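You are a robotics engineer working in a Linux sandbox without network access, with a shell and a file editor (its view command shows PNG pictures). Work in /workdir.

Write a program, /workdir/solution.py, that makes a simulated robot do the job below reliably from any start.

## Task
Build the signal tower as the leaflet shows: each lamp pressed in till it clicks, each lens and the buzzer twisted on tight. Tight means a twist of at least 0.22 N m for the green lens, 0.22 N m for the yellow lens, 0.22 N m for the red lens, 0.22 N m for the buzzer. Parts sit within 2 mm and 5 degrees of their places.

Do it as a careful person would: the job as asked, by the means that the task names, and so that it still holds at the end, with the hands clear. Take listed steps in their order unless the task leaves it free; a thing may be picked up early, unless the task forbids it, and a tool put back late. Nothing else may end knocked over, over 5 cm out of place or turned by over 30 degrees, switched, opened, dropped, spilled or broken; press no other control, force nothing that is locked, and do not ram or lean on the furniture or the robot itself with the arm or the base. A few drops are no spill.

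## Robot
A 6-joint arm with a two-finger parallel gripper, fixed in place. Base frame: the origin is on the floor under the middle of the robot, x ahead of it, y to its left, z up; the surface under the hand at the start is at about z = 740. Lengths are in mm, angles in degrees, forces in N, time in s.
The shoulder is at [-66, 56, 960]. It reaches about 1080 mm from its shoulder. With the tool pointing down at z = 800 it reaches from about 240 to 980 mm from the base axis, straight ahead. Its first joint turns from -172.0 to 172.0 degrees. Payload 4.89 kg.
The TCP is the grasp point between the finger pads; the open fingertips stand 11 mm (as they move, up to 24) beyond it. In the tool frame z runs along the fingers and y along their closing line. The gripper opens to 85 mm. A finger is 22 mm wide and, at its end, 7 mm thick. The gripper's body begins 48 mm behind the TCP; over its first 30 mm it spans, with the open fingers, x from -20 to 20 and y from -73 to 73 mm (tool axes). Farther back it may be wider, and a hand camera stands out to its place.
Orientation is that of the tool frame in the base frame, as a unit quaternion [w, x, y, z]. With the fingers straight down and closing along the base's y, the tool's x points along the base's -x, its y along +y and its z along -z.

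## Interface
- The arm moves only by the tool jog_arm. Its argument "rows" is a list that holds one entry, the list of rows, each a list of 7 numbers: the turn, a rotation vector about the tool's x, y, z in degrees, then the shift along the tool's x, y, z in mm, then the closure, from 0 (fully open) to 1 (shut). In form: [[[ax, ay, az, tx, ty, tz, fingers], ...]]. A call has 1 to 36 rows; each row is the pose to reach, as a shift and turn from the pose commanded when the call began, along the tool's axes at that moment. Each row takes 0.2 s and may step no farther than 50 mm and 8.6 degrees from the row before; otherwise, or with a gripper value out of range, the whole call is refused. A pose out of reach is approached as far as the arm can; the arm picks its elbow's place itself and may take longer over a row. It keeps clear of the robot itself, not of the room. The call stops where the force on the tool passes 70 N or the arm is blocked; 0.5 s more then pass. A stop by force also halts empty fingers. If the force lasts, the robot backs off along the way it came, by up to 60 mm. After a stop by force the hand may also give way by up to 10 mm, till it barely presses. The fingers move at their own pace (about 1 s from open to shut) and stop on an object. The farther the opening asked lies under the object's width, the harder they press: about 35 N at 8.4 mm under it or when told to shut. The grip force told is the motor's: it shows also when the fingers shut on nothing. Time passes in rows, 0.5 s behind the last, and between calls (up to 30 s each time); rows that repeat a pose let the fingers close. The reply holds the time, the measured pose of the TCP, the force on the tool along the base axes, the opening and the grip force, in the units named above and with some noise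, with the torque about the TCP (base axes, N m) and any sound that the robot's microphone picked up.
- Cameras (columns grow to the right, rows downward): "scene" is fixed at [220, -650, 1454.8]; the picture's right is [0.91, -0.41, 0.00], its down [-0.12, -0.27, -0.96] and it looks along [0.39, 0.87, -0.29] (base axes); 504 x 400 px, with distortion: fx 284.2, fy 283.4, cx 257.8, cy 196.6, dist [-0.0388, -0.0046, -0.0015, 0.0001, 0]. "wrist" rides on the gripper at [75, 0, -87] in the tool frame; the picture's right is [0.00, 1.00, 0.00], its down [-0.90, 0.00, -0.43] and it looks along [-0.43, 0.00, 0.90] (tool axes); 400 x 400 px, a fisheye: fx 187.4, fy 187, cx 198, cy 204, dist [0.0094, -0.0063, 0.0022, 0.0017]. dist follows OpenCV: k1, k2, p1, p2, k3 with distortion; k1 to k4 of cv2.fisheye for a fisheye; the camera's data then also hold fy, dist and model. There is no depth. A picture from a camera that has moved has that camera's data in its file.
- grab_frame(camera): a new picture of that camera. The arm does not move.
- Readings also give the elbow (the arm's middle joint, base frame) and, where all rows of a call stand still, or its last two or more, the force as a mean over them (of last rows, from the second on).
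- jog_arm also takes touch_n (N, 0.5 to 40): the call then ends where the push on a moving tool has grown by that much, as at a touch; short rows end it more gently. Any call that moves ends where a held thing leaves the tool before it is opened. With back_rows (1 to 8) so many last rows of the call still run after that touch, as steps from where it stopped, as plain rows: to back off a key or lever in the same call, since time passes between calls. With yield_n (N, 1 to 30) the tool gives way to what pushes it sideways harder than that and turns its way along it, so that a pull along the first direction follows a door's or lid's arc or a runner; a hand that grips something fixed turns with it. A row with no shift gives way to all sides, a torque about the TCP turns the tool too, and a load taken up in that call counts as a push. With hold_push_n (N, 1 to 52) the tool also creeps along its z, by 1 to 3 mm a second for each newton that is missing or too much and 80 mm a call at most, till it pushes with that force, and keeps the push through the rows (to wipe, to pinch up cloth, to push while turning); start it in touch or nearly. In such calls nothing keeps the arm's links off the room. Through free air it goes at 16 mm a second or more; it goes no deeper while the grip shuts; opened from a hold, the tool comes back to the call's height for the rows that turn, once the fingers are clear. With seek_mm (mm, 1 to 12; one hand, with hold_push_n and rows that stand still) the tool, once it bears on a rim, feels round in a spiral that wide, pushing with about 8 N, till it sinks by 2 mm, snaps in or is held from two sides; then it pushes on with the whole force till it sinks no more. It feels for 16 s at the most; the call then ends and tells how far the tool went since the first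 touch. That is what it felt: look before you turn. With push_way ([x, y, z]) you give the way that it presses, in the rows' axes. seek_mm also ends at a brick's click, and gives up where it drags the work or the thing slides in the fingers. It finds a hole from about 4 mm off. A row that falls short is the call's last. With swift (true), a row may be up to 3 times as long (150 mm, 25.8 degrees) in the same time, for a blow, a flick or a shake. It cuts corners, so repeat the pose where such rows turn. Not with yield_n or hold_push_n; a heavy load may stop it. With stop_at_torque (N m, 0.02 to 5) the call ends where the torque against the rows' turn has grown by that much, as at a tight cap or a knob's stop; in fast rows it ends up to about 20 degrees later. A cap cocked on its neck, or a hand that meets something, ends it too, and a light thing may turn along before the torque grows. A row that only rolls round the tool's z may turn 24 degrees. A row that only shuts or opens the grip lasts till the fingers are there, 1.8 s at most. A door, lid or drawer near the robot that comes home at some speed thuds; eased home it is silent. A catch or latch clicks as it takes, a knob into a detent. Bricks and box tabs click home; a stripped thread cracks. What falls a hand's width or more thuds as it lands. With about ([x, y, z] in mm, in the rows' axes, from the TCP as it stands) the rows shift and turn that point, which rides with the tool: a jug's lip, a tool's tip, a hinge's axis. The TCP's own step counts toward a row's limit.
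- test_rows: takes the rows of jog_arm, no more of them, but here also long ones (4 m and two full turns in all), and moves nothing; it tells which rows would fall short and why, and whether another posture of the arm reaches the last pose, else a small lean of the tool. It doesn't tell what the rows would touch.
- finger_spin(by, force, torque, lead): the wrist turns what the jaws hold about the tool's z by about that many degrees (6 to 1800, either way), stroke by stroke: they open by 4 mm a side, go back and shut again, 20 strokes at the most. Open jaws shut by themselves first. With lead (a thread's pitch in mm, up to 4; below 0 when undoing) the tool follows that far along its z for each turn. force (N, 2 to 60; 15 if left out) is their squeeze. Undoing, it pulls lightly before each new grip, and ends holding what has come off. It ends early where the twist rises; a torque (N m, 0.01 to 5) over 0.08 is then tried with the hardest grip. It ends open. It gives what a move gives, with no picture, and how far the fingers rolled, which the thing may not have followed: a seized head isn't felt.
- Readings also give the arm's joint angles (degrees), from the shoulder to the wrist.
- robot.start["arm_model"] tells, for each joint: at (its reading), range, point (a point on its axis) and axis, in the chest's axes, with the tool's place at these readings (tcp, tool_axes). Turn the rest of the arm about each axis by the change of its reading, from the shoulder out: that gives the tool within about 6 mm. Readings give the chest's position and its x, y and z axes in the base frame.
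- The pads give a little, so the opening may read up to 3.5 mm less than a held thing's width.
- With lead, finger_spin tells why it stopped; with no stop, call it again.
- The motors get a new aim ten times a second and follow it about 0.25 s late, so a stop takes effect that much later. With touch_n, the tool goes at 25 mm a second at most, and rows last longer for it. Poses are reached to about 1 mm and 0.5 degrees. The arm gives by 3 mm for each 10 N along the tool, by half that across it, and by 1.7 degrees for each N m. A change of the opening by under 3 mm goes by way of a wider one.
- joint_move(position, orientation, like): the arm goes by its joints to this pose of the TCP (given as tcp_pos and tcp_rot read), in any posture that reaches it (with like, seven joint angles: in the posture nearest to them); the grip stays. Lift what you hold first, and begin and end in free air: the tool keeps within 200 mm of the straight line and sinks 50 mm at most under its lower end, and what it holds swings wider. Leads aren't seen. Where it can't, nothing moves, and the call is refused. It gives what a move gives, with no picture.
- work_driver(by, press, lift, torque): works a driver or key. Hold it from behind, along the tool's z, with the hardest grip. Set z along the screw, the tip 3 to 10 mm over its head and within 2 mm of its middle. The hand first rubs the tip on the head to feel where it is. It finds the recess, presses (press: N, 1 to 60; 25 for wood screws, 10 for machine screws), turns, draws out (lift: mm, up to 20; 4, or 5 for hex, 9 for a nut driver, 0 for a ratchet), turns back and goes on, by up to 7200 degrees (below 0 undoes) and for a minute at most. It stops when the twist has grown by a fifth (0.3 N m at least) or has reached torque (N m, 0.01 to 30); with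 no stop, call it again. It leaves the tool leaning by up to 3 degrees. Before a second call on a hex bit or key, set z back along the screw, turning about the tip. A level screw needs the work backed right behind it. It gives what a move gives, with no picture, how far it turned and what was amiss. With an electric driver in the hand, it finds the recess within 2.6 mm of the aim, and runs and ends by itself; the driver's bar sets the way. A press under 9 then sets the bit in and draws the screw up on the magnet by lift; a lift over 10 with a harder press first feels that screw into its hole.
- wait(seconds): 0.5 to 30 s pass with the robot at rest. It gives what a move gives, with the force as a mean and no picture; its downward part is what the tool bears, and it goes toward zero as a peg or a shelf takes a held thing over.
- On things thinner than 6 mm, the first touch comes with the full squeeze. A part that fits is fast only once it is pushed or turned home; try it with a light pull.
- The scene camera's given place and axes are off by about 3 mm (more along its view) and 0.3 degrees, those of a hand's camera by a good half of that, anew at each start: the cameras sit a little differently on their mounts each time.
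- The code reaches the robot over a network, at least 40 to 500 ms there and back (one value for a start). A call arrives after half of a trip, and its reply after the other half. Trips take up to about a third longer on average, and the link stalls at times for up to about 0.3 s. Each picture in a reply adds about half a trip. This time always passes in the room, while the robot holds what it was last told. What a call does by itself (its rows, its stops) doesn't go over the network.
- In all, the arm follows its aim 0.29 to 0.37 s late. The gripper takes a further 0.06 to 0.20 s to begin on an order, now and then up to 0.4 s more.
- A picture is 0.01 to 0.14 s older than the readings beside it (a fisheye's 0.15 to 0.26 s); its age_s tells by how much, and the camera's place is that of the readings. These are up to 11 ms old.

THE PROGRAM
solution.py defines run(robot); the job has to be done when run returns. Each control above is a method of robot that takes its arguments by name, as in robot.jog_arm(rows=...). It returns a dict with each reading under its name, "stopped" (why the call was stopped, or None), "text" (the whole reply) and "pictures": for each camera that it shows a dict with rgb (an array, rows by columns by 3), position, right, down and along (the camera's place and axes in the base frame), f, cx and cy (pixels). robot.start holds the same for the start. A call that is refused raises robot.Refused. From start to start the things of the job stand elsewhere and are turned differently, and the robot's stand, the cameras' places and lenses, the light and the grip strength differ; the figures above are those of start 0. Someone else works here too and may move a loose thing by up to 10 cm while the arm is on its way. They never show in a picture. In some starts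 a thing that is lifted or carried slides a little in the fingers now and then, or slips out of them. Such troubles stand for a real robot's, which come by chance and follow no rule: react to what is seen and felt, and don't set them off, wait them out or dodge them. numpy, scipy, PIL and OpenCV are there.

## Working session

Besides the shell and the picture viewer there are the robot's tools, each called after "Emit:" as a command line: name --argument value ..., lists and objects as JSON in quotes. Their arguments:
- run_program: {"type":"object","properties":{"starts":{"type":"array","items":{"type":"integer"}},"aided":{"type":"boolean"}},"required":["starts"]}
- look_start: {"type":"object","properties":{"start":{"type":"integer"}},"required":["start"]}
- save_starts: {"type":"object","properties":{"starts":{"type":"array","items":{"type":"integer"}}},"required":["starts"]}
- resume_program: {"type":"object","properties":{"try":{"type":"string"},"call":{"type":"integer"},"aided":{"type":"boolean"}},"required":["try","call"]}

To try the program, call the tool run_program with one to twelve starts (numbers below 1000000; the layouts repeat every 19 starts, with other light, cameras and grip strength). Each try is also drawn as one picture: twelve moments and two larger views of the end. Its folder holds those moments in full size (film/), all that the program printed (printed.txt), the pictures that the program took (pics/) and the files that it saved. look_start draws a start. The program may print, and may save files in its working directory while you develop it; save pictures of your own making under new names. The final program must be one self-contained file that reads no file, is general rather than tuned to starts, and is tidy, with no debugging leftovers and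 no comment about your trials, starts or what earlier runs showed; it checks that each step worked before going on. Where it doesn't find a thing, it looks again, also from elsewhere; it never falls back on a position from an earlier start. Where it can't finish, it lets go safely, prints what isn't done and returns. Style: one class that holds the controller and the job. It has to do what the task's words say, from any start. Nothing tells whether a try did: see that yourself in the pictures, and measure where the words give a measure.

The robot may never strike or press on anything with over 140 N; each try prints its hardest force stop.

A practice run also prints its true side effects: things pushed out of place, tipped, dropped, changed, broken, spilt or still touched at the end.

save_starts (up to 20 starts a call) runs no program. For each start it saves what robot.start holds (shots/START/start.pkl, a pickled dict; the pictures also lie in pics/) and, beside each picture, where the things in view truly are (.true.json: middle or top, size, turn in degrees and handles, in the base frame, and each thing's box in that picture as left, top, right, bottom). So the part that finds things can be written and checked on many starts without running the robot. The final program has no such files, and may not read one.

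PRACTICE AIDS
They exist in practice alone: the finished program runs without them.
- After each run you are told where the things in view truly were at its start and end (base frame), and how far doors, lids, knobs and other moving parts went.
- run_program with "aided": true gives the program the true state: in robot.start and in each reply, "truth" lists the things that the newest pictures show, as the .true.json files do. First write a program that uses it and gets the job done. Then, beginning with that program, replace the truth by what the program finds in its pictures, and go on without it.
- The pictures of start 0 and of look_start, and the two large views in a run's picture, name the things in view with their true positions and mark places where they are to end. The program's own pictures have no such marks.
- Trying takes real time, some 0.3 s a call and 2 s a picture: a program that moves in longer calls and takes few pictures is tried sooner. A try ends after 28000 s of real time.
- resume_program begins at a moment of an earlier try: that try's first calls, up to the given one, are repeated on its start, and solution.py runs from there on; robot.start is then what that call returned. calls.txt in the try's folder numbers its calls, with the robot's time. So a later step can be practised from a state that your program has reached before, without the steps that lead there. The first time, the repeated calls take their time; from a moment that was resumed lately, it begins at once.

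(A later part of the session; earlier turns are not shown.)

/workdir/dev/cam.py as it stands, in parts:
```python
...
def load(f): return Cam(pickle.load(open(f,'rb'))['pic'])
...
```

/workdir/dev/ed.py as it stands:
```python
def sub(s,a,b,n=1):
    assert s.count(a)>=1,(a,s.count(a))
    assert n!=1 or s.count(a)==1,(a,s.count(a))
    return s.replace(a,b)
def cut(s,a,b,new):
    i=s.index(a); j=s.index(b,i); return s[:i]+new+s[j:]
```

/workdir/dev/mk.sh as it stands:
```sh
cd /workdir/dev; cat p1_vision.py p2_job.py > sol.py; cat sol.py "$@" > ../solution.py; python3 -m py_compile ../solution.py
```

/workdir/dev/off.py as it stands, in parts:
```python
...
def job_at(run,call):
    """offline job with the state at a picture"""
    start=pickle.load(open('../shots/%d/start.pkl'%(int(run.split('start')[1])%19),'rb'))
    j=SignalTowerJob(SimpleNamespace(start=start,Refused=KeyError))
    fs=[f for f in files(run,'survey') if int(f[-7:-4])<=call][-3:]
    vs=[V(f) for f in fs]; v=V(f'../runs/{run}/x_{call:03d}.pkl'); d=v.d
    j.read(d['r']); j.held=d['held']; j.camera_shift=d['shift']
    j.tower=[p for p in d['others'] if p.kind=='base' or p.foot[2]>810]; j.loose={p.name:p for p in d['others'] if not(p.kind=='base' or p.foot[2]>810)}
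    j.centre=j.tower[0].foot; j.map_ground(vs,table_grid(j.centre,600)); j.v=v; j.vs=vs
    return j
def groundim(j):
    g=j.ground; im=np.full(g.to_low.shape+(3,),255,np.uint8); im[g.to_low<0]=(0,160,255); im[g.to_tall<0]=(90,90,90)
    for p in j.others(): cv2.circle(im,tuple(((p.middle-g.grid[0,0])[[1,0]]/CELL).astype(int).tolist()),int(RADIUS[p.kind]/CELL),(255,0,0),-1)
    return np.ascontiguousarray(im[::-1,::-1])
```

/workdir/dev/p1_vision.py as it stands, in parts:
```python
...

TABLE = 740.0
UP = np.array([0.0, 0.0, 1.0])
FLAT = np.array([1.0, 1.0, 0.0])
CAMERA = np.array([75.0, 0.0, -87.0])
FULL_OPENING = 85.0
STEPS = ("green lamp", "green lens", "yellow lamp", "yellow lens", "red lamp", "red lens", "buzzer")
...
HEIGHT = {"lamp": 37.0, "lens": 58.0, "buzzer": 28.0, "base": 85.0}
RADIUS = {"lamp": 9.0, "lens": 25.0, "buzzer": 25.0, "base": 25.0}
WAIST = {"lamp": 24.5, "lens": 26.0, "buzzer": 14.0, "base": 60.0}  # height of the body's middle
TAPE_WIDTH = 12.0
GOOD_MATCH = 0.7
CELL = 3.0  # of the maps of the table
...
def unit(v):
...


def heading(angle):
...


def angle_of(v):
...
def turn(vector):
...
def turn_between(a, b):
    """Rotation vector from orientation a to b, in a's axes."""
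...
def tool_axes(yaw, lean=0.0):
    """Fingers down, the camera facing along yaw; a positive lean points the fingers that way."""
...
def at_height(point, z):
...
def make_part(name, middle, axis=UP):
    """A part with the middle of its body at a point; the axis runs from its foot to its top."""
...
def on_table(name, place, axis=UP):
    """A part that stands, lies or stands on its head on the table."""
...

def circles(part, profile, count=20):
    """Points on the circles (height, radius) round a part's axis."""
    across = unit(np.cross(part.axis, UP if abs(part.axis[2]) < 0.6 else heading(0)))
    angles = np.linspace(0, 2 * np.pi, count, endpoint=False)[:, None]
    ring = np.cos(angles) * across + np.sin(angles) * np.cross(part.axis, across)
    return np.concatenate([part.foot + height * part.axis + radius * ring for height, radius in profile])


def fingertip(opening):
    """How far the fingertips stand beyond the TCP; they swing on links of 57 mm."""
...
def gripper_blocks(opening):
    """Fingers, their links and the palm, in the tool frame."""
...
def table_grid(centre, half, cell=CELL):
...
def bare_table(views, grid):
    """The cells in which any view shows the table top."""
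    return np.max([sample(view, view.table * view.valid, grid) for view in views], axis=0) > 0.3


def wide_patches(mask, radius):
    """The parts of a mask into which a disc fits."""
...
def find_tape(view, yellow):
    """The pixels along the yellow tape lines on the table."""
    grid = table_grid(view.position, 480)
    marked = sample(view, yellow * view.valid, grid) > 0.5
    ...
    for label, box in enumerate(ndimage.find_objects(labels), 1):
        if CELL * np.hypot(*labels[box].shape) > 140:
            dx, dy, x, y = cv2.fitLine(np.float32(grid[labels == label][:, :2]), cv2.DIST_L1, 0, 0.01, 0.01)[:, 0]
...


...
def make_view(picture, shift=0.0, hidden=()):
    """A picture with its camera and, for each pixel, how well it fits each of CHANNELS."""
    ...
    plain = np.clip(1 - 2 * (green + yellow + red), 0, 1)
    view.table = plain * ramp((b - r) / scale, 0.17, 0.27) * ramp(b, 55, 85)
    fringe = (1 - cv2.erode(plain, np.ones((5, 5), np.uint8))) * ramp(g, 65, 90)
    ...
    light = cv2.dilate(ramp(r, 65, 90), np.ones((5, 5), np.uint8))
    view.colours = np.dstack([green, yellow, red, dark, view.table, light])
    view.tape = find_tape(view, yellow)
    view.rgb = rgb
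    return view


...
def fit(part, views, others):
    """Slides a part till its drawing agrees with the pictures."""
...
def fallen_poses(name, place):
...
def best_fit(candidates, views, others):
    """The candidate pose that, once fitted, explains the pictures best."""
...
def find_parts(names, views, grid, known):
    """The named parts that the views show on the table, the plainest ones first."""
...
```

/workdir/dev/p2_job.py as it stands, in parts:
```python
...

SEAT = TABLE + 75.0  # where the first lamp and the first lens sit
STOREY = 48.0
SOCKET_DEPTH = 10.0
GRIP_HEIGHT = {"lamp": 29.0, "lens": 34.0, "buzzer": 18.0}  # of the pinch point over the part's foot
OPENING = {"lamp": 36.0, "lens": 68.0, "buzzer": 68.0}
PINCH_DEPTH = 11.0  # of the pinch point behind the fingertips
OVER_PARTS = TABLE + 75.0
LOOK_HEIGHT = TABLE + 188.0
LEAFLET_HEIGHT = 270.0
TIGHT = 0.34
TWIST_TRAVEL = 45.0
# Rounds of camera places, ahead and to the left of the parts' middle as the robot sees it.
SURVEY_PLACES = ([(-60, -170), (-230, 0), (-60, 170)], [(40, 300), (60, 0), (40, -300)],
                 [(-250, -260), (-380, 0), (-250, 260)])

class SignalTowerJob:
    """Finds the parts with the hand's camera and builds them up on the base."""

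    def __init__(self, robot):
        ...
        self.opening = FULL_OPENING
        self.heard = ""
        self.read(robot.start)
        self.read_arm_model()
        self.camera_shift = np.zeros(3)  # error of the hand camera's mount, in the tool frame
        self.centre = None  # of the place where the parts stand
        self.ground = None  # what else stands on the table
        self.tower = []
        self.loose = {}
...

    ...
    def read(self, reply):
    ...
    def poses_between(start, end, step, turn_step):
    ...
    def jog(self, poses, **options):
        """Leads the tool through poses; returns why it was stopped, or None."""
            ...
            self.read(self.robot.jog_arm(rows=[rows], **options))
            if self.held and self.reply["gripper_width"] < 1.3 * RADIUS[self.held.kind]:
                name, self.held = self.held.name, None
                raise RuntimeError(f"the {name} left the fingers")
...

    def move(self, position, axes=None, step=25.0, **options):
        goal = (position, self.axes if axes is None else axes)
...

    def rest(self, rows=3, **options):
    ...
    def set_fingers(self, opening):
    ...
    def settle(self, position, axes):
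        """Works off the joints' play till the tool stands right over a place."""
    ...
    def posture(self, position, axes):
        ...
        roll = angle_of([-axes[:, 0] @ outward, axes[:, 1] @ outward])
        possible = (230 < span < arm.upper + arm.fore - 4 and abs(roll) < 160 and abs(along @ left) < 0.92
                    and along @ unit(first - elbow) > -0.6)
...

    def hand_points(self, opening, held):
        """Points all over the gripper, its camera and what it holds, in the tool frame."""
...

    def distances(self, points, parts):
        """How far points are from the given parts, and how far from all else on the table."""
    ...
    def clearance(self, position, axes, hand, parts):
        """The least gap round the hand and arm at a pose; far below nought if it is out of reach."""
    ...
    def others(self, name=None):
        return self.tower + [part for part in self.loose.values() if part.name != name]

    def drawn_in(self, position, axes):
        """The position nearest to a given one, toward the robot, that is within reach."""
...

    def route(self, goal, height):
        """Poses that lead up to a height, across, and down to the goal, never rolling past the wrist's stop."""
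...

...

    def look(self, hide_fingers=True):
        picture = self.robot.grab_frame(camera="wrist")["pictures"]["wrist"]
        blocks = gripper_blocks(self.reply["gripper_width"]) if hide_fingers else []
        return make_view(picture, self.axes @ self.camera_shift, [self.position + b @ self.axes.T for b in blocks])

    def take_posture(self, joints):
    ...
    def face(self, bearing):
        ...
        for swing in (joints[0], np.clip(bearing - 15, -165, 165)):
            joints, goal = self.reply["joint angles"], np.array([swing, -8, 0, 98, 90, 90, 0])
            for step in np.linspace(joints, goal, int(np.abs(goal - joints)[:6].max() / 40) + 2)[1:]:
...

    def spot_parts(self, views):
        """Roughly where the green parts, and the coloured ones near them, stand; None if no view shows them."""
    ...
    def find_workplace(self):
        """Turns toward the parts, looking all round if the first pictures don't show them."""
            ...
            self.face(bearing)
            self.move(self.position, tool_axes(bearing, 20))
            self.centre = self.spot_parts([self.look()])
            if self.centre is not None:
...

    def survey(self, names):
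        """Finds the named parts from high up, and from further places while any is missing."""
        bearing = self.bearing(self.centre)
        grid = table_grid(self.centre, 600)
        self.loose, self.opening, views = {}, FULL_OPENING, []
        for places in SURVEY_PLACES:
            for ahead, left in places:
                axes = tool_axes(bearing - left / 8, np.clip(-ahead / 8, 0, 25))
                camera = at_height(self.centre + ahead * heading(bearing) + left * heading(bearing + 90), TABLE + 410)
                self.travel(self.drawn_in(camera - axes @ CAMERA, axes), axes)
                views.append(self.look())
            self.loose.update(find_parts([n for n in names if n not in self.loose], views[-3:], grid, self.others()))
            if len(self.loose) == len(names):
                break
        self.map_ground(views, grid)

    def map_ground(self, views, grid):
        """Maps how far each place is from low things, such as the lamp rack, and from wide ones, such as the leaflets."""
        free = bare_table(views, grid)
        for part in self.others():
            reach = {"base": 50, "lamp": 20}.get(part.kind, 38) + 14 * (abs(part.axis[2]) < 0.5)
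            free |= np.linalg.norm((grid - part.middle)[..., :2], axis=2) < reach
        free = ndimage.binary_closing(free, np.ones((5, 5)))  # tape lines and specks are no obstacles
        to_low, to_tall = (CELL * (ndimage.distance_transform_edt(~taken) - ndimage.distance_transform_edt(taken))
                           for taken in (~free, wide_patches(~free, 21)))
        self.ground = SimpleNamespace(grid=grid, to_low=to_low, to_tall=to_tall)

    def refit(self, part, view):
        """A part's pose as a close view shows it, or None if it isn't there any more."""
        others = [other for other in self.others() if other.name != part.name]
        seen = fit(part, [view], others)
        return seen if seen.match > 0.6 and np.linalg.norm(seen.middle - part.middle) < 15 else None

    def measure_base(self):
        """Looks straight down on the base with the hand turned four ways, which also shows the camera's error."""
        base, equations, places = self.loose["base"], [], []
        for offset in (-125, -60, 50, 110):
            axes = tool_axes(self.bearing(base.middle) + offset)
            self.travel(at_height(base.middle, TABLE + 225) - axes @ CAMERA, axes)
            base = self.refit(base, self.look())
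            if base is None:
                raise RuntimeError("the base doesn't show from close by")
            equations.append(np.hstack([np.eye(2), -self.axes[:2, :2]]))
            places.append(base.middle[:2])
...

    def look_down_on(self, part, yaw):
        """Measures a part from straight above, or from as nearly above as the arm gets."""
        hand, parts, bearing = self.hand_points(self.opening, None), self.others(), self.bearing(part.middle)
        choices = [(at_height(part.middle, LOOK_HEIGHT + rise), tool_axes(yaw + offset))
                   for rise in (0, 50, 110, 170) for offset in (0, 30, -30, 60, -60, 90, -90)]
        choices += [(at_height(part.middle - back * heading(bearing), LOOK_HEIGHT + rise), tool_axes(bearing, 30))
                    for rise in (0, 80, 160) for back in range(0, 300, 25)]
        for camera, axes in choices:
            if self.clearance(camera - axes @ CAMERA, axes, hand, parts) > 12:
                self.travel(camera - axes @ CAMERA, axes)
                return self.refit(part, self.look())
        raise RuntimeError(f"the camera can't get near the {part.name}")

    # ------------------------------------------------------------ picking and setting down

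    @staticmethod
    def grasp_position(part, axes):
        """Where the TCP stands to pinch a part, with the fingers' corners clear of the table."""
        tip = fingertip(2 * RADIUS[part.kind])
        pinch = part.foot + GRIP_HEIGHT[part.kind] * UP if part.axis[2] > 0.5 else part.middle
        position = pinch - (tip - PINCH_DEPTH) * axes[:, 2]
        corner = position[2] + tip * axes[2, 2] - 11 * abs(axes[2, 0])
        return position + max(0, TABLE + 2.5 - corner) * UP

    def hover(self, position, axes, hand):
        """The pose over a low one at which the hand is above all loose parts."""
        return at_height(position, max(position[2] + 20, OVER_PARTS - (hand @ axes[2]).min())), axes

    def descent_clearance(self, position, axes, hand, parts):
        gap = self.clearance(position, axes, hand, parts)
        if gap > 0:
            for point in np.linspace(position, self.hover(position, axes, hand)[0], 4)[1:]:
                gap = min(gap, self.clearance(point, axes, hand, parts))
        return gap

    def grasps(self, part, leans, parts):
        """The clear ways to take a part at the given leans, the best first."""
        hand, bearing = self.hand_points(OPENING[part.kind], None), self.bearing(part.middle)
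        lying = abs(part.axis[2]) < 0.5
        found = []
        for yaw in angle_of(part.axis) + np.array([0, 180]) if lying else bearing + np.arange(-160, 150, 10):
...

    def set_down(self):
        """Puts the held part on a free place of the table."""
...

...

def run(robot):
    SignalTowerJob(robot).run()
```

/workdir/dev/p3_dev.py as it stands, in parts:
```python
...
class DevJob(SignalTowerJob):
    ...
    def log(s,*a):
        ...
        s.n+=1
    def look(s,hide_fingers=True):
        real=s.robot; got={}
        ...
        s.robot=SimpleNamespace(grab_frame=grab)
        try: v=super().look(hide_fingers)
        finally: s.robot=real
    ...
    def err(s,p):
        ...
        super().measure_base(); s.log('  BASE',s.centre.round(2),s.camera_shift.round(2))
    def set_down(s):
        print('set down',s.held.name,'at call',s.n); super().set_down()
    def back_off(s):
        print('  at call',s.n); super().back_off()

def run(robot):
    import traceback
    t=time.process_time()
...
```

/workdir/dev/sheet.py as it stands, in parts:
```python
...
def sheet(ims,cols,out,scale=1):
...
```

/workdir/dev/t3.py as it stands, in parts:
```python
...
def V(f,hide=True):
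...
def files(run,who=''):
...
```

View /workdir/view/a.png

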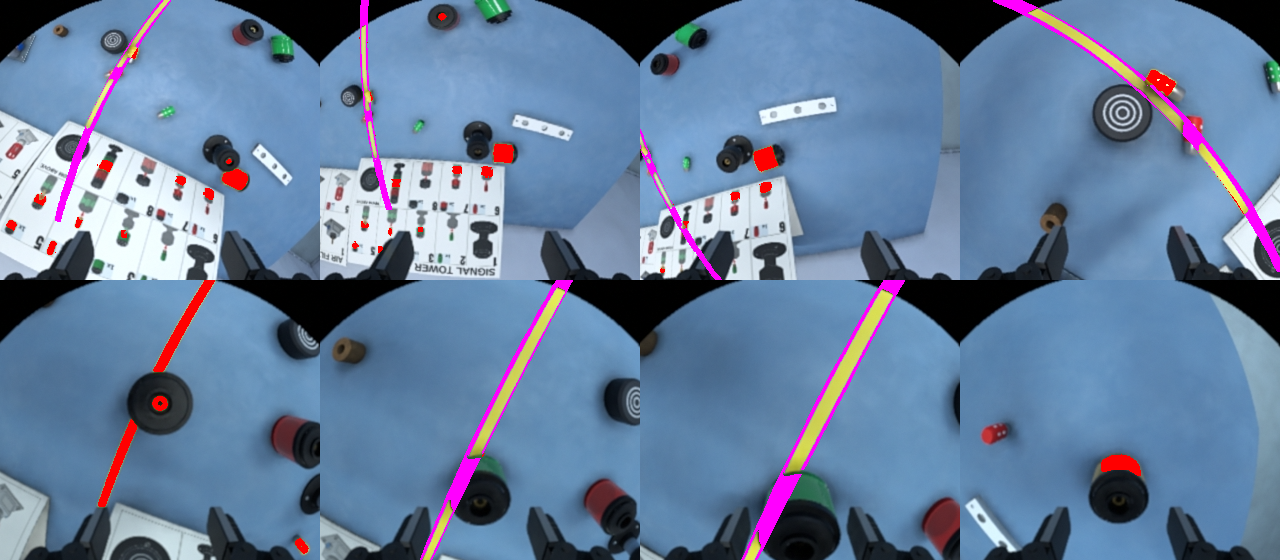

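```bash
cd /workdir/dev; python3 - <<'E'
from ed import *
s=open('p1_vision.py').read()
s=sub(s,'shape) > 140:','shape) > 90:')
s=sub(s,'TAPE_WIDTH = 12.0','TAPE_WIDTH = 11.0')
s=sub(s,'''    view.tape = find_tape(view, yellow)
''','''    view.tape = find_tape(view, yellow)
    view.table = np.maximum(table, view.tape * yellow) * view.valid
''')
s=sub(s,'    view.table = plain *','    table = plain *')
s=sub(s,'dark, view.table, light]','dark, table, light]')
s=sub(s,'view.table * view.valid','view.table',0)
open('p1_vision.py','w').write(s)

s=open('p2_job.py').read()
s=sub(s,'view.table * view.valid','view.table',0)
s=sub(s,'''        self.heard = ""
        self.read(robot.start)''','''        self.heard = ""
        self.troubles = (RuntimeError, robot.Refused)
        self.read(robot.start)''')
s=sub(s,'''        self.ground = None  # what else stands on the table
''','''        self.views = []  # of the last survey
        self.ground = None  # what else stands on the table
''')
s=sub(s,'''            if self.held and self.reply["gripper_width"] < 1.3 * RADIUS[self.held.kind]:
''','''            if self.held and (not self.grips(self.held) or "left the tool" in str(self.reply["stopped"])):
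''')
s=sub(s,'''    def move(self, position''','''    def grips(self, part):
        return abs(self.reply["gripper_width"] - 2 * RADIUS[part.kind] + 1) < 3

    def move(self, position''')
s=cut(s,'        possible = (230','    def hand_points','''        slack = arm.upper + arm.fore - span
        cramped = span < 135 or (elbow - arm.origin) @ heading(swing) < -80  # the mast stands behind the shoulder
        possible = (slack > 4 and not cramped and abs(roll) < 160 and abs(along @ left) < 0.92
                    and along @ unit(first - elbow) > -0.6)
        return SimpleNamespace(wrist=(first, second, third), elbow=elbow, roll=roll, slack=slack, cramped=cramped,
                               possible=possible)

''')
s=cut(s,'    def drawn_in','    def route','''    def within_reach(self, position, axes):
        """The position nearest to a given one at which the arm is neither overstretched nor cramped."""
        for _ in range(40):
            posture = self.posture(position, axes)
            if posture.slack > 4 and not posture.cramped:
                break
            position = position + (10 if posture.cramped else -10) * heading(self.bearing(position))
        return position

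''')
s=sub(s,'drawn_in','within_reach',0)
s=sub(s,'np.array([swing, -8, 0, 98, 90, 90, 0])','np.array([swing, -5, 0, 95, 102, 90, 0])')
s=sub(s,'''            self.move(self.position, tool_axes(bearing, 20))
''','')
s=sub(s,'''    def look(self, hide_fingers=True):
        picture = self.robot.grab_frame(camera="wrist")["pictures"]["wrist"]
        blocks = gripper_blocks(self.reply["gripper_width"]) if hide_fingers else []
        return make_view(picture, self.axes @ self.camera_shift, [self.position + b @ self.axes.T for b in blocks])
''','''    def look(self):
        picture = self.robot.grab_frame(camera="wrist")["pictures"]["wrist"]
        gripper = [self.position + points @ self.axes.T for points in gripper_blocks(self.reply["gripper_width"])]
        return make_view(picture, self.axes @ self.camera_shift, gripper)
''')
s=cut(s,'    def survey','    def measure_base','''    def survey(self, names):
        """Finds the named parts from high up, and from further places while any is missing."""
        bearing, grid = self.bearing(self.centre), table_grid(self.centre, SURVEY_RANGE)
        self.loose, self.views, self.opening = {}, [], FULL_OPENING
        for places in SURVEY_PLACES:
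            for ahead, left, lean in places:
                axes = tool_axes(bearing - left / 8, lean)
                camera = at_height(self.centre + ahead * heading(bearing) + left * heading(bearing + 90), TABLE + 410)
                self.travel(self.within_reach(camera - axes @ CAMERA, axes), axes)
                self.views.append(self.look())
            views = self.views[-len(places):]
            self.loose.update(find_parts([n for n in names if n not in self.loose], views, grid, self.others()))
            if self.tower and names[0] not in self.loose:
                unfastened = fit(self.place_of(names[0]), views, self.others())
                if unfastened.match > GOOD_MATCH:
                    self.loose[names[0]] = unfastened
            if len(self.loose) == len(names):
                break
        self.map_ground()

    def map_ground(self):
        """Maps how far each place is from low things, such as the lamp rack, and from tall ones, such as leaflets."""
        grid = table_grid(self.centre, SURVEY_RANGE)
        free = bare_table(self.views, grid)
        for part in self.others():
            reach = {"base": 50, "lamp": 20}.get(part.kind, 38) + 8 * is_lying(part)
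            free |= np.linalg.norm((grid - part.middle)[..., :2], axis=2) < reach
        low = wide_patches(~free, 8)
        nearer = [(grid + share * (self.arm.origin - grid) - grid[0, 0]) / CELL for share in np.linspace(0, 0.8, 20)]
        past_edge = np.any([ndimage.map_coordinates(~low, [p[..., 0], p[..., 1]], order=0) for p in nearer], axis=0)
        to_low, to_tall, to_edge = (
            CELL * (ndimage.distance_transform_edt(~taken) - ndimage.distance_transform_edt(taken))
            for taken in (low & past_edge, wide_patches(low & past_edge, 24), ~past_edge))
        self.ground = SimpleNamespace(grid=grid, to_low=to_low, to_tall=to_tall, to_edge=to_edge)

    def refit(self, part, view, tolerance=20):
        """A part's pose as a close view shows it."""
        seen = fit(part, [view], self.others(part.name))
        if seen.match < 0.6 or np.linalg.norm(seen.middle - part.middle) > tolerance:
            raise RuntimeError(f"the {part.name} isn't where it should be")
        return seen

''')
s=sub(s,'''            if base is None:
                raise RuntimeError("the base doesn't show from close by")
''','')
s=sub(s,'''return self.tower + [part for part in self.loose.values() if part.name != name]''','''return [part for part in self.tower + list(self.loose.values()) if part.name != name]''')
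s=cut(s,'# Rounds of camera','class Signal','''SURVEY_RANGE = 660
# Rounds of views: the camera's place, ahead and to the left of the work as the robot sees it, and the hand's lean.
SURVEY_PLACES = ([(-60, -170, 8), (-230, 0, 25), (-60, 170, 8)],
                 [(-250, 240, -5), (-300, 0, -15), (-250, -240, -5)],
                 [(40, -330, 0), (60, 0, 0), (40, 330, 0)])


''')
s=cut(s,'    def look_down_on','def run(robot)','''    def look_down_on(self, part, yaw):
        """A view of a part from straight above, or from as nearly above as the arm gets."""
        hand, parts, bearing = self.hand_points(self.opening, None), self.others(), self.bearing(part.middle)
        choices = [(part.middle + height * UP, tool_axes(yaw + offset))
                   for height in (165, 215, 275, 335) for offset in (0, 30, -30, 60, -60, 90, -90)]
        choices += [(part.middle + height * UP - back * heading(bearing), tool_axes(bearing, 30))
                    for height in (165, 245, 325) for back in range(0, 300, 25)]
        for camera, axes in choices:
            if self.clearance(camera - axes @ CAMERA, axes, hand, parts) > 12:
                self.travel(camera - axes @ CAMERA, axes)
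                return self.look()
        raise RuntimeError(f"the camera can't get near the {part.name}")

    def measure(self, name):
        """Finds out from close by where exactly a loose part is, and which way up."""
        part, others = self.loose[name], self.others(name)
        grasp, self.opening = self.straight_grasp(part), OPENING[part.kind]
        view = self.look_down_on(part, grasp.yaw if grasp else self.bearing(part.middle))
        part = fit(part, [view], others)
        if part.match < 0.88 and not is_on_tower(part):
            poses = [on_table(name, part.middle)] + fallen_poses(name, part.middle)
            part = max(filter(None, [part, best_fit(poses, [view], others)]), key=lambda p: p.match)
        self.loose[name] = self.refit(part, view)
        self.views.append(view)
        if not is_upright(part):
            self.map_ground()
        return self.loose[name]

    # ------------------------------------------------------------ picking and setting down

    @staticmethod
    def grasp_position(part, axes):
        """Where the TCP stands to pinch a part, with the fingers' corners clear of the table."""
        tip = fingertip(2 * RADIUS[part.kind])
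        pinch = part.foot + GRIP_HEIGHT[part.kind] * UP if is_upright(part) else part.middle + 4.5 * UP
        position = pinch - (tip - PINCH_DEPTH) * axes[:, 2]
        corner = position[2] + tip * axes[2, 2] - 11 * abs(axes[2, 0])
        return position + max(0, TABLE + 2.5 - corner) * UP

    @staticmethod
    def in_hand(part, position, axes):
        """A part in the tool frame, once fingers at the given pose have centred it between them."""
        centred = np.array([1, 0, 1])
        return make_part(part.name, (part.middle - position) @ axes * centred, unit(part.axis @ axes * centred))

    @staticmethod
    def hover(position, axes, hand):
        """The position over a low one at which the hand is above all loose parts."""
        return at_height(position, max(position[2] + 48, OVER_PARTS - (hand @ axes[2]).min()))

    def descent_clearance(self, position, axes, hand, parts):
        gap = self.clearance(position, axes, hand, parts)
        if gap > 0:
            for point in np.linspace(position, self.hover(position, axes, hand), 4)[1:]:
                gap = min(gap, self.clearance(point, axes, hand, parts))
        return gap

    def grasps(self, part, leans, parts):
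        """The clear ways to take a part at the given leans, the best first."""
        hand, bearing = self.hand_points(OPENING[part.kind], None), self.bearing(part.middle)
        found = []
        for yaw in angle_of(part.axis) + np.array([0, 180]) if is_lying(part) else bearing + np.arange(-160, 150, 10):
            for lean in leans:
                axes = tool_axes(yaw, lean)
                position = self.grasp_position(part, axes)
                gap, slack = self.descent_clearance(position, axes, hand, parts), self.posture(position, axes).slack
                if gap > 3 and (slack > 10 or lean):
                    merit = min(gap, 16) + min(slack, 15) + 2 * heading(yaw) @ heading(bearing) - abs(lean) / 10
                    found.append(SimpleNamespace(position=position, axes=axes, yaw=yaw, merit=merit))
        return sorted(found, key=lambda grasp: -grasp.merit)

    def straight_grasp(self, part, extra=()):
        """The best grasp from straight above on an upright part, or None."""
        found = self.grasps(part, [0], self.others(part.name) + list(extra)) if is_upright(part) else []
        return found[0] if found else None

    def can_be_righted(self, part):
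        """Whether the hand can come at a lying part from its top end, as it must to stand it up."""
        return any(grasp.axes[:, 2] @ part.axis < 0 for grasp in self.grasps(part, [-50, 43], self.others(part.name)))

    def fetching_grasp(self, part):
        """The best grasp on a part that is far off, hemmed in or fallen, such that it can be put down again."""
        by_slant = {}
        for grasp in self.grasps(part, LEANS, self.others(part.name)):
            held = self.in_hand(part, grasp.position, grasp.axes)
            by_slant.setdefault(round(angle_of(held.axis[[2, 0]])), (grasp, held))
        for upright in (True, False):
            for grasp, held in by_slant.values():
                if self.plan_set_down(held, upright):
                    return grasp
        raise RuntimeError(f"there is no way to grasp the {part.name}")

    def pick(self, part, grasp):
        """Closes the fingers on a part, checking on the way that it is still there."""
        tolerance = 5 + 4 * abs(grasp.axes[2, 0])
        self.travel(self.hover(grasp.position, grasp.axes, self.hand_points(self.opening, None)), grasp.axes)
        self.refit(part, self.look(), tolerance)
        if self.move(grasp.position, grasp.axes, touch_n=5):
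            raise RuntimeError(f"the hand touched something on its way down to the {part.name}")
        self.settle(grasp.position, grasp.axes)
        self.refit(part, self.look(), tolerance)
        self.set_fingers(0)
        if not self.grips(part):
            raise RuntimeError(f"the fingers didn't close on the {part.name}")
        del self.loose[part.name]
        self.held = self.in_hand(part, self.position, self.axes)

    def let_go(self):
        """Opens the fingers and lifts them clear of what they held."""
        held, self.held = self.held, None
        self.set_fingers(OPENING[held.kind])
        self.move(self.position + 45 * UP, step=12)

    @staticmethod
    def holding_pose(held, part, yaw):
        """The pose, facing along yaw, in which the hand has what it holds at a given place."""
        level = part.axis @ tool_axes(yaw)
        axes = tool_axes(yaw, angle_of(held.axis[[2, 0]]) - angle_of(level[[2, 0]]))
        return part.middle - axes @ held.middle, axes

    def free_places(self, name):
        """Places on the table, in easy reach, with room round them."""
        points = self.ground.grid[::8, ::8][self.ground.to_edge[::8, ::8] > 120]
        room = np.minimum(*self.distances(points, self.others(name)))
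        to_tower = np.linalg.norm(points - self.centre, axis=1)
        radius = np.linalg.norm((points - self.arm.origin)[:, :2], axis=1)
        merit = np.minimum(room, 90) - to_tower / 10
        usable = (room > 50) & (to_tower > 125) & (to_tower < 450) & (radius > 450) & (radius < 820)
        chosen = []
        for point in points[usable][np.argsort(-merit[usable])]:
            if all(np.linalg.norm(point - other) > 80 for other in chosen):
                chosen.append(point)
        return chosen

    def plan_set_down(self, held, upright):
        """Where and how to put a held part on the table, upright or on its side; None if the hand can't."""
        hand, parts = self.hand_points(OPENING[held.kind], None), self.others(held.name)
        for place in self.free_places(held.name):
            choices = []
            for yaw in self.bearing(place) + np.arange(-150, 151, 30):
                part = on_table(held.name, place, UP if upright else -np.copysign(1, held.axis[0]) * heading(yaw))
                position, axes = self.holding_pose(held, part, yaw)
                if axes[2, 2] > -0.4:
                    return None
                gap = self.descent_clearance(position, axes, hand, parts)
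                if gap > 4 and (upright or self.can_be_righted(part)):
                    merit = min(gap, 16) - heading(yaw) @ self.axes[:, 0]
                    choices.append(SimpleNamespace(part=part, position=position, axes=axes, merit=merit))
            if choices:
                return max(choices, key=lambda choice: choice.merit)
        return None

    def set_down(self):
        """Puts the held part on a free place of the table: upright if the hand can lean so far, else on its side."""
        plan = self.plan_set_down(self.held, True) or self.plan_set_down(self.held, False)
        if plan is None:
            raise RuntimeError(f"there is no room for the {self.held.name}")
        self.travel(self.hover(plan.position, plan.axes, self.hand_points(0, self.held)), plan.axes)
        if not self.move(plan.position + 14 * UP, plan.axes, touch_n=4):
            self.move(plan.position - 5 * UP, plan.axes, step=1.5, touch_n=3)
        if self.position[2] > plan.position[2] + 20:
            raise RuntimeError(f"something is in the way of the {self.held.name}")
        self.let_go()
        self.loose[plan.part.name] = plan.part

    def fetch(self, part):
        """Moves a part to where it is easier to take, and turns a fallen one toward upright."""
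        self.pick(part, self.fetching_grasp(part))
        self.set_down()

    def take(self, name):
        """Takes a part from straight above, fetching or righting it first if need be."""
        for _ in range(5):
            part = self.measure(name)
            grasp = self.straight_grasp(part)
            if grasp:
                return self.pick(part, grasp)
            self.fetch(part)
        raise RuntimeError(f"the {name} can't be brought to hand")

    # ------------------------------------------------------------ building

    def place_of(self, name):
        """A part as it sits in the finished tower."""
        seat = SEAT + STOREY * (STEPS.index(name) // 2)
        return make_part(name, at_height(self.centre, seat + WAIST[name.split()[-1]]))

    def lower_onto(self, place):
        """Lowers the held part onto the tower, and feels for its seat if it stops short of it."""
        home, axes = self.holding_pose(self.held, place, self.bearing(self.centre) + 20)
        if np.linalg.norm(self.position - home) > 25:
            self.travel(home + ((HEIGHT["lamp"] if place.kind == "lens" else SOCKET_DEPTH) + 22) * UP, axes)
        self.move(home + (SOCKET_DEPTH + 9) * UP, axes, touch_n=8)
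        self.settle(at_height(home, self.position[2]), axes)
        self.move(at_height(self.position, home[2] - 5), step=1.5, touch_n=6)
        if self.position[2] > home[2] + 3 and "snap" not in self.heard:
            self.rest(5, hold_push_n=10, seek_mm=4)
        if self.position[2] > home[2] + 18:
            raise RuntimeError(f"the {place.name} doesn't go down to its seat")

    def press_in(self):
        """Presses the held lamp harder and harder till it has clicked."""
        for force in (10, 15, 22):
            if "snap" not in self.heard:
                self.rest(5, hold_push_n=force)
        if "snap" not in self.heard:
            raise RuntimeError(f"the {self.held.name} didn't click")

    def twist_by(self, angle, push):
        """Turns the hand clockwise, and moves it a little up or down toward the wanted push."""
        goal = (self.position + 0.15 * (self.push - push) * UP, turn(-angle * UP) @ self.axes)
        self.jog(self.poses_between((self.position, self.axes), goal, 5, 3) + [goal] * 2)

    def twist_on(self):
        """Twists the held lens or buzzer to its stop, gently at the end, till the stop bears the torque."""
        self.rest(4, hold_push_n=6)
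        start, turned, torques, tight = self.axes, 0.0, [], False
        while not tight and turned < TWIST_TRAVEL + 65 and len(torques) < 70:
            self.twist_by(np.clip(TWIST_TRAVEL - 3 - turned, 0.6, 14) if turned < TWIST_TRAVEL + 5 else 1.5, 6)
            turned = turn_between(start, self.axes)[2]
            torques.append(self.reply["moment"][2])
            # Weak fingers slip on the part before they reach the full margin.
            tight = torques[-1] > TIGHT or (turned > TWIST_TRAVEL + 10 and np.mean(torques[-4:]) > 0.8 * TIGHT)
        if not tight or turned < 0.7 * TWIST_TRAVEL:
            for _ in range(4):
                self.twist_by(-TWIST_TRAVEL / 3, 2)
            raise RuntimeError(f"the {self.held.name} " + ("jams early" if tight else "doesn't come tight"))

    def mount(self, name):
        place = self.place_of(name)
        self.take(name)
        self.heard = ""
        self.lower_onto(place)
        if place.kind == "lamp":
            self.press_in()
        else:
            self.twist_on()
        self.let_go()
        self.refit(place, self.look(), 6)
        self.tower.append(place)

    def remaining(self):
        return list(STEPS[max(len(self.tower) - 1, 0):])

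    def back_off(self):
        """Gets the hand empty and up in free air, without pulling hard on a part that sits fast."""
        if not self.held:
            self.set_fingers(min(FULL_OPENING, max(self.opening, self.reply["gripper_width"] + 15 * (self.opening == 0))))
        elif self.move(self.position + 12 * UP, step=2, touch_n=10 + max(self.push, 0)):
            self.let_go()
        self.move(self.position + 45 * UP, step=12)
        if self.held:
            self.set_down()

    def build(self):
        """Does whatever is left to do, from a fresh look at the table."""
        if self.centre is None:
            self.find_workplace()
        elif self.held or self.position[2] < TABLE + 300:
            self.back_off()
        self.survey(self.remaining() + ["base"] * (not self.tower))
        if not self.tower:
            if "base" not in self.loose:
                raise RuntimeError("the base is nowhere to be seen")
            self.measure_base()
        for name in filter(self.loose.get, self.remaining()[1:]):
            tower_by_then = [self.place_of(earlier) for earlier in STEPS[:STEPS.index(name)]]
            if not self.straight_grasp(self.loose[name], tower_by_then):
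                self.fetch(self.measure(name))
        for name in self.remaining():
            if name not in self.loose:
                raise RuntimeError(f"the {name} is nowhere to be seen")
            self.mount(name)

    def finish(self):
        """Leaves the hand empty and clear, and tells what has been done."""
        try:
            self.back_off()
        except self.troubles:
            if self.held:
                self.move(at_height(self.position, TABLE), step=3, touch_n=3)
                self.let_go()
        print("Not done: " + ", ".join(self.remaining()) if self.remaining() else "The signal tower is built.")

    def run(self):
        setbacks = []  # the height of the tower at each of them
        while self.remaining() and setbacks.count(len(self.tower)) < ATTEMPTS:
            try:
                self.build()
            except self.troubles as trouble:
                print(f"Setback: {trouble}.")
                setbacks.append(len(self.tower))
        self.finish()


''')
s=sub(s,'LOOK_HEIGHT = TABLE + 188.0\n','LEANS = (0, 15, -15, 25, -25, 35, -35, 43, -43, 50, -50, 55, -57)\n')
s=sub(s,'TWIST_TRAVEL = 45.0\n','TWIST_TRAVEL = 45.0\nATTEMPTS = 8  # for each part\n')
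s=sub(s,'SEAT = TABLE + 75.0  # where the first lamp and the first lens sit\nSTOREY = 48.0\n','')
open('p2_job.py','w').write(s)

s=open('p1_vision.py').read()
s=sub(s,'TABLE = 740.0\n','TABLE = 740.0\nSEAT = TABLE + 75.0  # where the first lamp and the first lens sit\nSTOREY = 48.0\n')
s=sub(s,'def circles(','''def is_upright(part):
    return part.axis[2] > 0.5


def is_lying(part):
    return abs(part.axis[2]) < 0.5


def is_on_tower(part):
    return part.middle[2] > SEAT


def circles(''')
open('p1_vision.py','w').write(s)

s=open('p3_dev.py').read()
s=sub(s,'def look(s,hide_fingers=True):','def look(s):'); s=sub(s,'super().look(hide_fingers)','super().look()')
s=cut(s,'    def refit','    def survey','''    def refit(s,part,view,tolerance=20):
        q=fit(part,[view],s.others(part.name)); d=np.linalg.norm(q.middle-part.middle)
        s.log('  FIT' if q.match>=.6 and d<=tolerance else '  NOFIT',part.name,q.middle.round(1),'' if is_upright(q) else q.axis.round(2),'d %.1f'%d,'m %.2f'%q.match,*s.err(q))
        return super().refit(part,view,tolerance)
    def travel(s,position,axes):
        super().travel(position,axes)
        if s.held and 'truth' in s.reply: s.look()
''')
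s=cut(s,'    def set_down','def run(robot)','''    def set_down(s):
        s.log('  SETDOWN',s.held.name); super().set_down()
    def build(s):
        if s.n>1: print('  @',s.n)
        super().build()

''')
open('p3_dev.py','w').write(s)
s=open('off.py').read()
s=sub(s,'j.map_ground(vs,table_grid(j.centre,600))','j.views=vs; j.map_ground()')
s=sub(s,'im[g.to_low<0]','im[g.to_edge<0]=(200,255,200); im[g.to_low<0]')
open('off.py','w').write(s)
E
sh mk.sh p3_dev.py; python3 - <<'E'
from off import *
j=job_at('017_start7',155); t=time.time(); p=j.loose['red lens']; g=j.fetching_grasp(p); print(time.time()-t,g)
h=j.in_hand(p,g.position,g.axes); pl=j.plan_set_down(h,False); print(pl); j.loose['red lens']=pl.part; g=j.fetching_grasp(pl.part); print(g); print(j.plan_set_down(j.in_hand(pl.part,g.position,g.axes),True),time.time()-t)
k=job_at('017_start3',21); l=job_at('018_start6',int(files('018_start6','look_down')[-1][-7:-4])); l.views=[V(f) for f in files('018_start6','survey')[3:]]; t=time.time(); l.map_ground(); print(time.time()-t)
for n,p in l.loose.items():
    try: g=l.fetching_grasp(p); print(n,p.axis.round(1),round(g.yaw),np.degrees(np.arcsin(-g.axes[2,0])).round(),bool(l.plan_set_down(l.in_hand(p,g.position,g.axes),True)))
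    except RuntimeError as e: print(e)
sheet([groundim(j),groundim(k),groundim(l)],3,'../view/a.png')
E
```

```text
1.2988011837005615 namespace(position=array([422.16560737, 255.22522718, 785.32754241]), axes=array([[-0.74089778, -0.57594243,  0.34548631],
       [-0.52198111,  0.81749025,  0.24340379],
       [-0.42261826,  0.        , -0.90630779]]), yaw=np.float64(35.16565813492141), merit=np.float64(30.5))
namespace(part=namespace(name='red lens', kind='lens', colour='red', middle=array([545.34725408, 372.39844549, 765.        ]), axis=array([ 0.13039977, -0.9914615 , -0.        ]), foot=array([541.95685995, 398.1764444 , 765.        ])), position=array([543.60934556, 385.61219063, 769.11635063]), axes=array([[ 0.05510933, -0.9914615 ,  0.11818233],
       [-0.41900973, -0.13039977, -0.89856927],
       [ 0.90630779,  0.        , -0.42261826]]), merit=np.float64(15.210471066387493))
namespace(position=array([545.88402528, 368.31724234, 778.32754241]), axes=array([[ 0.11818233, -0.9914615 , -0.05510933],
       [-0.89856927, -0.13039977,  0.41900973],
       [-0.42261826,  0.        , -0.90630779]]), yaw=np.float64(97.49269434398913), merit=np.float64(29.5))
namespace(part=namespace(name='red lens', kind='lens', colour='red', middle=array([545.34725408, 372.39844549, 766.        ]), axis=array([0., 0., 1.]), foot=array([545.34725408, 372.39844549, 740.        ])), position=array([543.60934556, 385.61219063, 770.11635063]), axes=array([[ 0.05510933, -0.9914615 ,  0.11818233],
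       [-0.41900973, -0.13039977, -0.89856927],
       [ 0.90630779,  0.        , -0.42261826]]), merit=np.float64(16.21047106638761)) 1.5258562564849854
0.37178754806518555
green lamp [-0.3 -1.   0. ] 75 25.0 True
yellow lamp [-0.8 -0.6  0. ] 36 25.0 True
buzzer [0. 0. 1.] 43 -0.0 True
green lens [-1. -0.  0.] 3 25.0 True
yellow lens [ 0.  0. -1.] 59 25.0 False
red lamp [ 0.  0. -1.] 3 35.0 False
red lens [0.9 0.5 0. ] 27 -43.0 True
```

View /workdir/view/a.png

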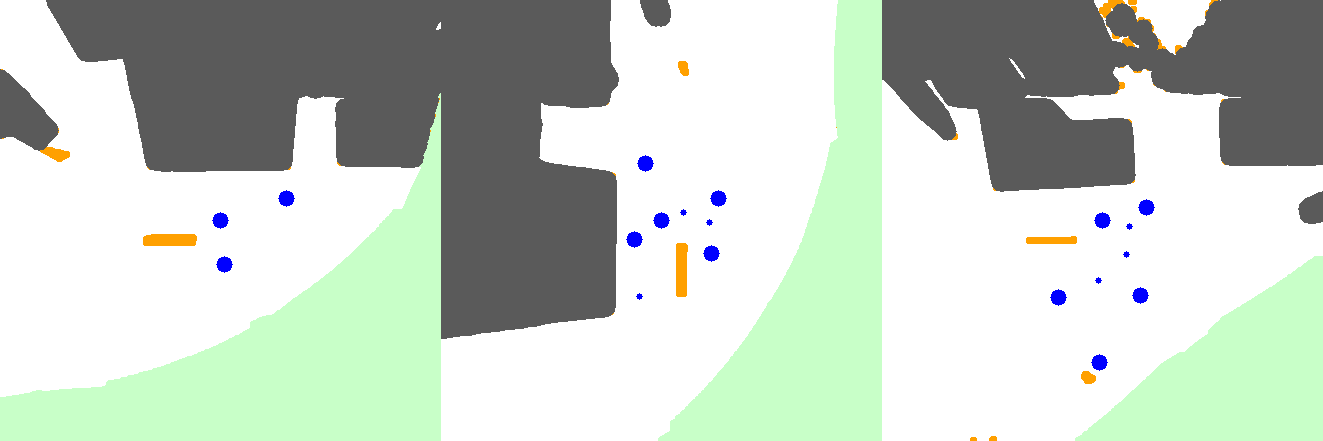

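```bash
cd /workdir/dev; python3 - <<'E'
from t2 import *
ims=[]
for f in files('018_start6','survey')[7:12:2]+files('017_start4','survey')[1:2]+files('017_start15','survey')[:1]+files('017_start3','find_work')[:1]:
    v=V(f); r,g,b=cv2.split(v.rgb); x=(b-r)/(v.rgb.max(2)+25)
    c=np.zeros(x.shape+(3,),np.uint8)
    for t,col in [(.17,(0,0,255)),(.2,(0,160,255)),(.23,(0,255,255)),(.27,(0,255,0)),(.31,(255,100,0))]: c[x>t]=col
    ims+=[v.d['pic']['rgb'][:,:,::-1],c*(v.valid[...,None]>0)]
sheet(ims,6,'../view/a.png',.55)
E
```

```text
(no output)
```

View /workdir/view/a.png

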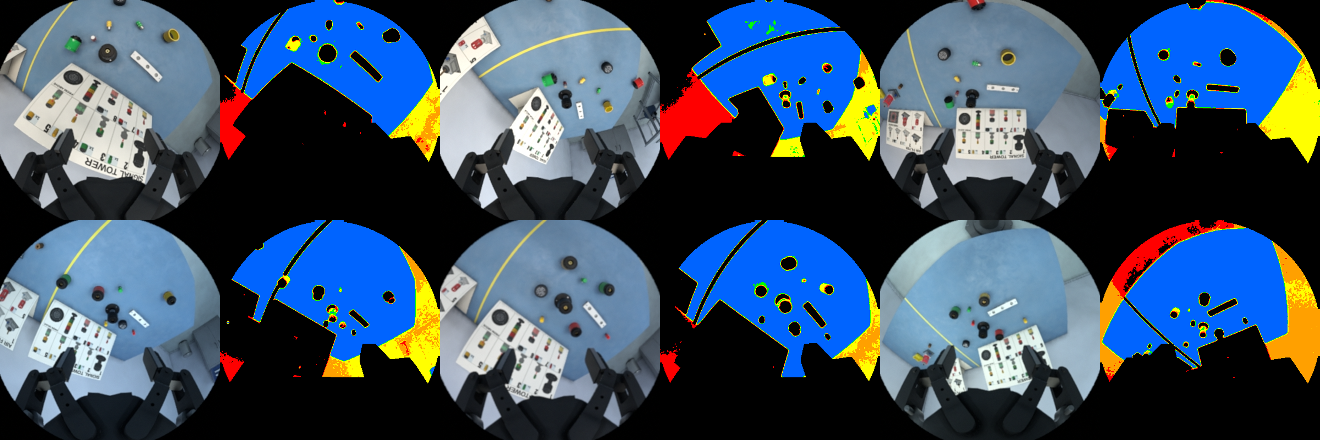

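```bash
cd /workdir/dev; python3 - <<'E'
from ed import *
s=open('p1_vision.py').read()
s=sub(s,'(b - r) / scale, 0.17, 0.27','(b - r) / scale, 0.21, 0.29')
s=sub(s,'for view in views], axis=0) > 0.3\n','for view in views], axis=0) > 0.7\n')
open('p1_vision.py','w').write(s)
s=open('p2_job.py').read()
s=sub(s,'wide_patches(~free, 8)','wide_patches(~free, 6.5)')
s=sub(s,'if axes[2, 2] > -0.4:','if axes[2, 2] > -0.52:')
s=sub(s,'''        if not self.move(plan.position + 14 * UP, plan.axes, touch_n=4):
            self.move(plan.position - 5 * UP, plan.axes, step=1.5, touch_n=3)
        if self.position[2] > plan.position[2] + 20:
            raise RuntimeError(f"something is in the way of the {self.held.name}")
''','''        touched = (self.move(plan.position + 14 * UP, plan.axes, touch_n=4)
                   or self.move(plan.position - 7 * UP, plan.axes, step=1.5, touch_n=3))
        if not touched or self.position[2] > plan.position[2] + 20:
            raise RuntimeError(f"the {self.held.name} doesn't come to rest on the table")
''')
open('p2_job.py','w').write(s)
E
sh mk.sh p3_dev.py; python3 - <<'E'
from off import *
import json
out=[]
for f in sorted(glob.glob('../shots/*/start.pkl')):
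    st=pickle.load(open(f,'rb')); j=SignalTowerJob(SimpleNamespace(start=st,Refused=KeyError))
    c=j.spot_parts([make_view(p) for p in st['pictures'].values()])
    T={}
    for g in glob.glob(os.path.dirname(f)+'/**/*.true.json',recursive=True):
        d=json.load(open(g)); d=d if isinstance(d,list) else d.get('things',d)
        for t in d: T[t['name']]=t
    P=[T[n].get('centre',T[n].get('middle')) for n in STEPS if n in T]
    out.append(None if c is None else int(np.linalg.norm((c-np.mean(P,axis=0))[:2])))
print(out)
E
```

```text
[40, 149, 48, 96, 29, 195, 37, 138, 43, 8, 31, 95, 4, 108, 36, 9, 80, 25, 20, 108, 49, 26, 51, 29, 6, 42, 28, 64, 93, 22, 32, 39, 40, 93, 40, 53, 34, 49, 30]
```

Emit:
run_program --starts '[7,3,9]' --aided true

```text
start 7: the program ran to its end; ended at 651 s after 294 calls; force stops 0; side effects: none; picture: runs/019_start7/film.png
truly, at the start (base frame, mm): green lamp middle [734.0, 495.0, 758.0], turned -28.0 degrees; green lens middle [673.0, 210.0, 769.0], turned 176.0 degrees; yellow lamp middle [613.0, 352.0, 758.0], turned -7.0 degrees; yellow lens middle [555.0, 317.0, 769.0], turned 80.0 degrees; red lamp middle [781.0, 411.0, 758.0], turned -178.0 degrees; red lens middle [497.0, 552.0, 769.0], turned 2.0 degrees; buzzer middle [744.0, 189.0, 754.0], turned -90.0 degrees
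truly, at the end (base frame, mm): green lens middle [678.0, 385.0, 844.0], turned 42.0 degrees; yellow lens middle [678.0, 385.0, 892.0], turned 54.0 degrees; red lens middle [678.0, 385.0, 941.0], turned -44.0 degrees; buzzer middle [678.0, 385.0, 974.0], turned -97.0 degrees; signal tower leaflet middle [924.0, 389.0, 873.0], turned -90.0 degrees
Setback: the green lens doesn't go down to its seat.
  @ 47
Setback: the green lens left the fingers.
  @ 84
Setback: there is no clear way for the hand.
  @ 100
Setback: the green lens left the fingers.
  @ 150
The signal tower is built.
cpu 50

start 3: the program ran to its end; ended at 390 s after 187 calls; force stops 0; side effects: none; picture: runs/019_start3/film.png
truly, at the start (base frame, mm): green lamp middle [408.0, 487.0, 758.0], turned -141.0 degrees; green lens middle [481.0, 460.0, 769.0], turned -50.0 degrees; yellow lens middle [316.0, 481.0, 769.0], turned -65.0 degrees; red lamp middle [440.0, 565.0, 758.0], turned 98.0 degrees; red lens middle [358.0, 713.0, 769.0], turned 105.0 degrees; buzzer middle [587.0, 683.0, 754.0], turned 58.0 degrees
truly, at the end (base frame, mm): green lens middle [415.0, 628.0, 844.0], turned -62.0 degrees; yellow lens middle [415.0, 628.0, 892.0], turned -92.0 degrees; red lens middle [415.0, 628.0, 941.0], turned 64.0 degrees; buzzer middle [415.0, 628.0, 974.0], turned 42.0 degrees; signal tower leaflet middle [344.0, 868.0, 873.0], turned -1.0 degrees
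The signal tower is built.
cpu 19

start 9: the program ran to its end; ended at 412 s after 212 calls; force stops 0; side effects: none; picture: runs/019_start9/film.png
truly, at the start (base frame, mm): green lamp middle [813.0, 674.0, 758.0], turned 30.0 degrees; green lens middle [738.0, 600.0, 769.0], turned 150.0 degrees; yellow lamp middle [521.0, 581.0, 758.0], turned 56.0 degrees; yellow lens middle [728.0, 728.0, 769.0], turned 91.0 degrees; red lamp middle [468.0, 607.0, 758.0], turned 0.0 degrees; red lens middle [599.0, 460.0, 769.0], turned -63.0 degrees; buzzer middle [755.0, 442.0, 754.0], turned 110.0 degrees; dirty element middle [608.0, 95.0, 754.0], turned 90.0 degrees; baffle nut middle [668.0, -25.0, 831.0], turned -90.0 degrees; filter bowl middle [668.0, -25.0, 826.0], turned -90.0 degrees; bowl guard middle [668.0, -25.0, 814.0], turned -90.0 degrees
truly, at the end (base frame, mm): green lens middle [678.0, 535.0, 844.0], turned 144.0 degrees; yellow lens middle [678.0, 535.0, 892.0], turned 89.0 degrees; red lens middle [678.0, 535.0, 941.0], turned -88.0 degrees; buzzer middle [678.0, 535.0, 974.0], turned 94.0 degrees; signal tower leaflet middle [936.0, 535.0, 873.0], turned -90.0 degrees
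The signal tower is built.
cpu 18
```

```bash
cd /workdir/dev; python3 rep.py 019
```

```text
019_start3 tq grip 26.4 minfit 0.78 minsurvey 0.84
     seek@46
     seek@103
019_start7 tq grip 22.5 minfit 0.81 minsurvey 0.83
     43 PIC lower_onto<mount HELD green lens true-est [ 7.7  0.3 13.6] tilt 38 est 0.2
     seek@46
     50 PIC set_down<back_off HELD green lens true-est [12.2 -0.1  2.3] tilt 90 est 0.1
     70 PIC set_down<fetch HELD green lens true-est [-0.3  0.4  0.9] tilt 3 est 0.3
     seek@253
     275 PIC lower_onto<mount HELD buzzer true-est [-0.4 -0.4  2.3] tilt 2 est 0.4
     seek@278
019_start9 tq grip 35.3 minfit 0.83 minsurvey 0.77
     147 PIC lower_onto<mount HELD red lamp true-est [-1.6 -0.1  0. ] tilt 0 est 0.1
```

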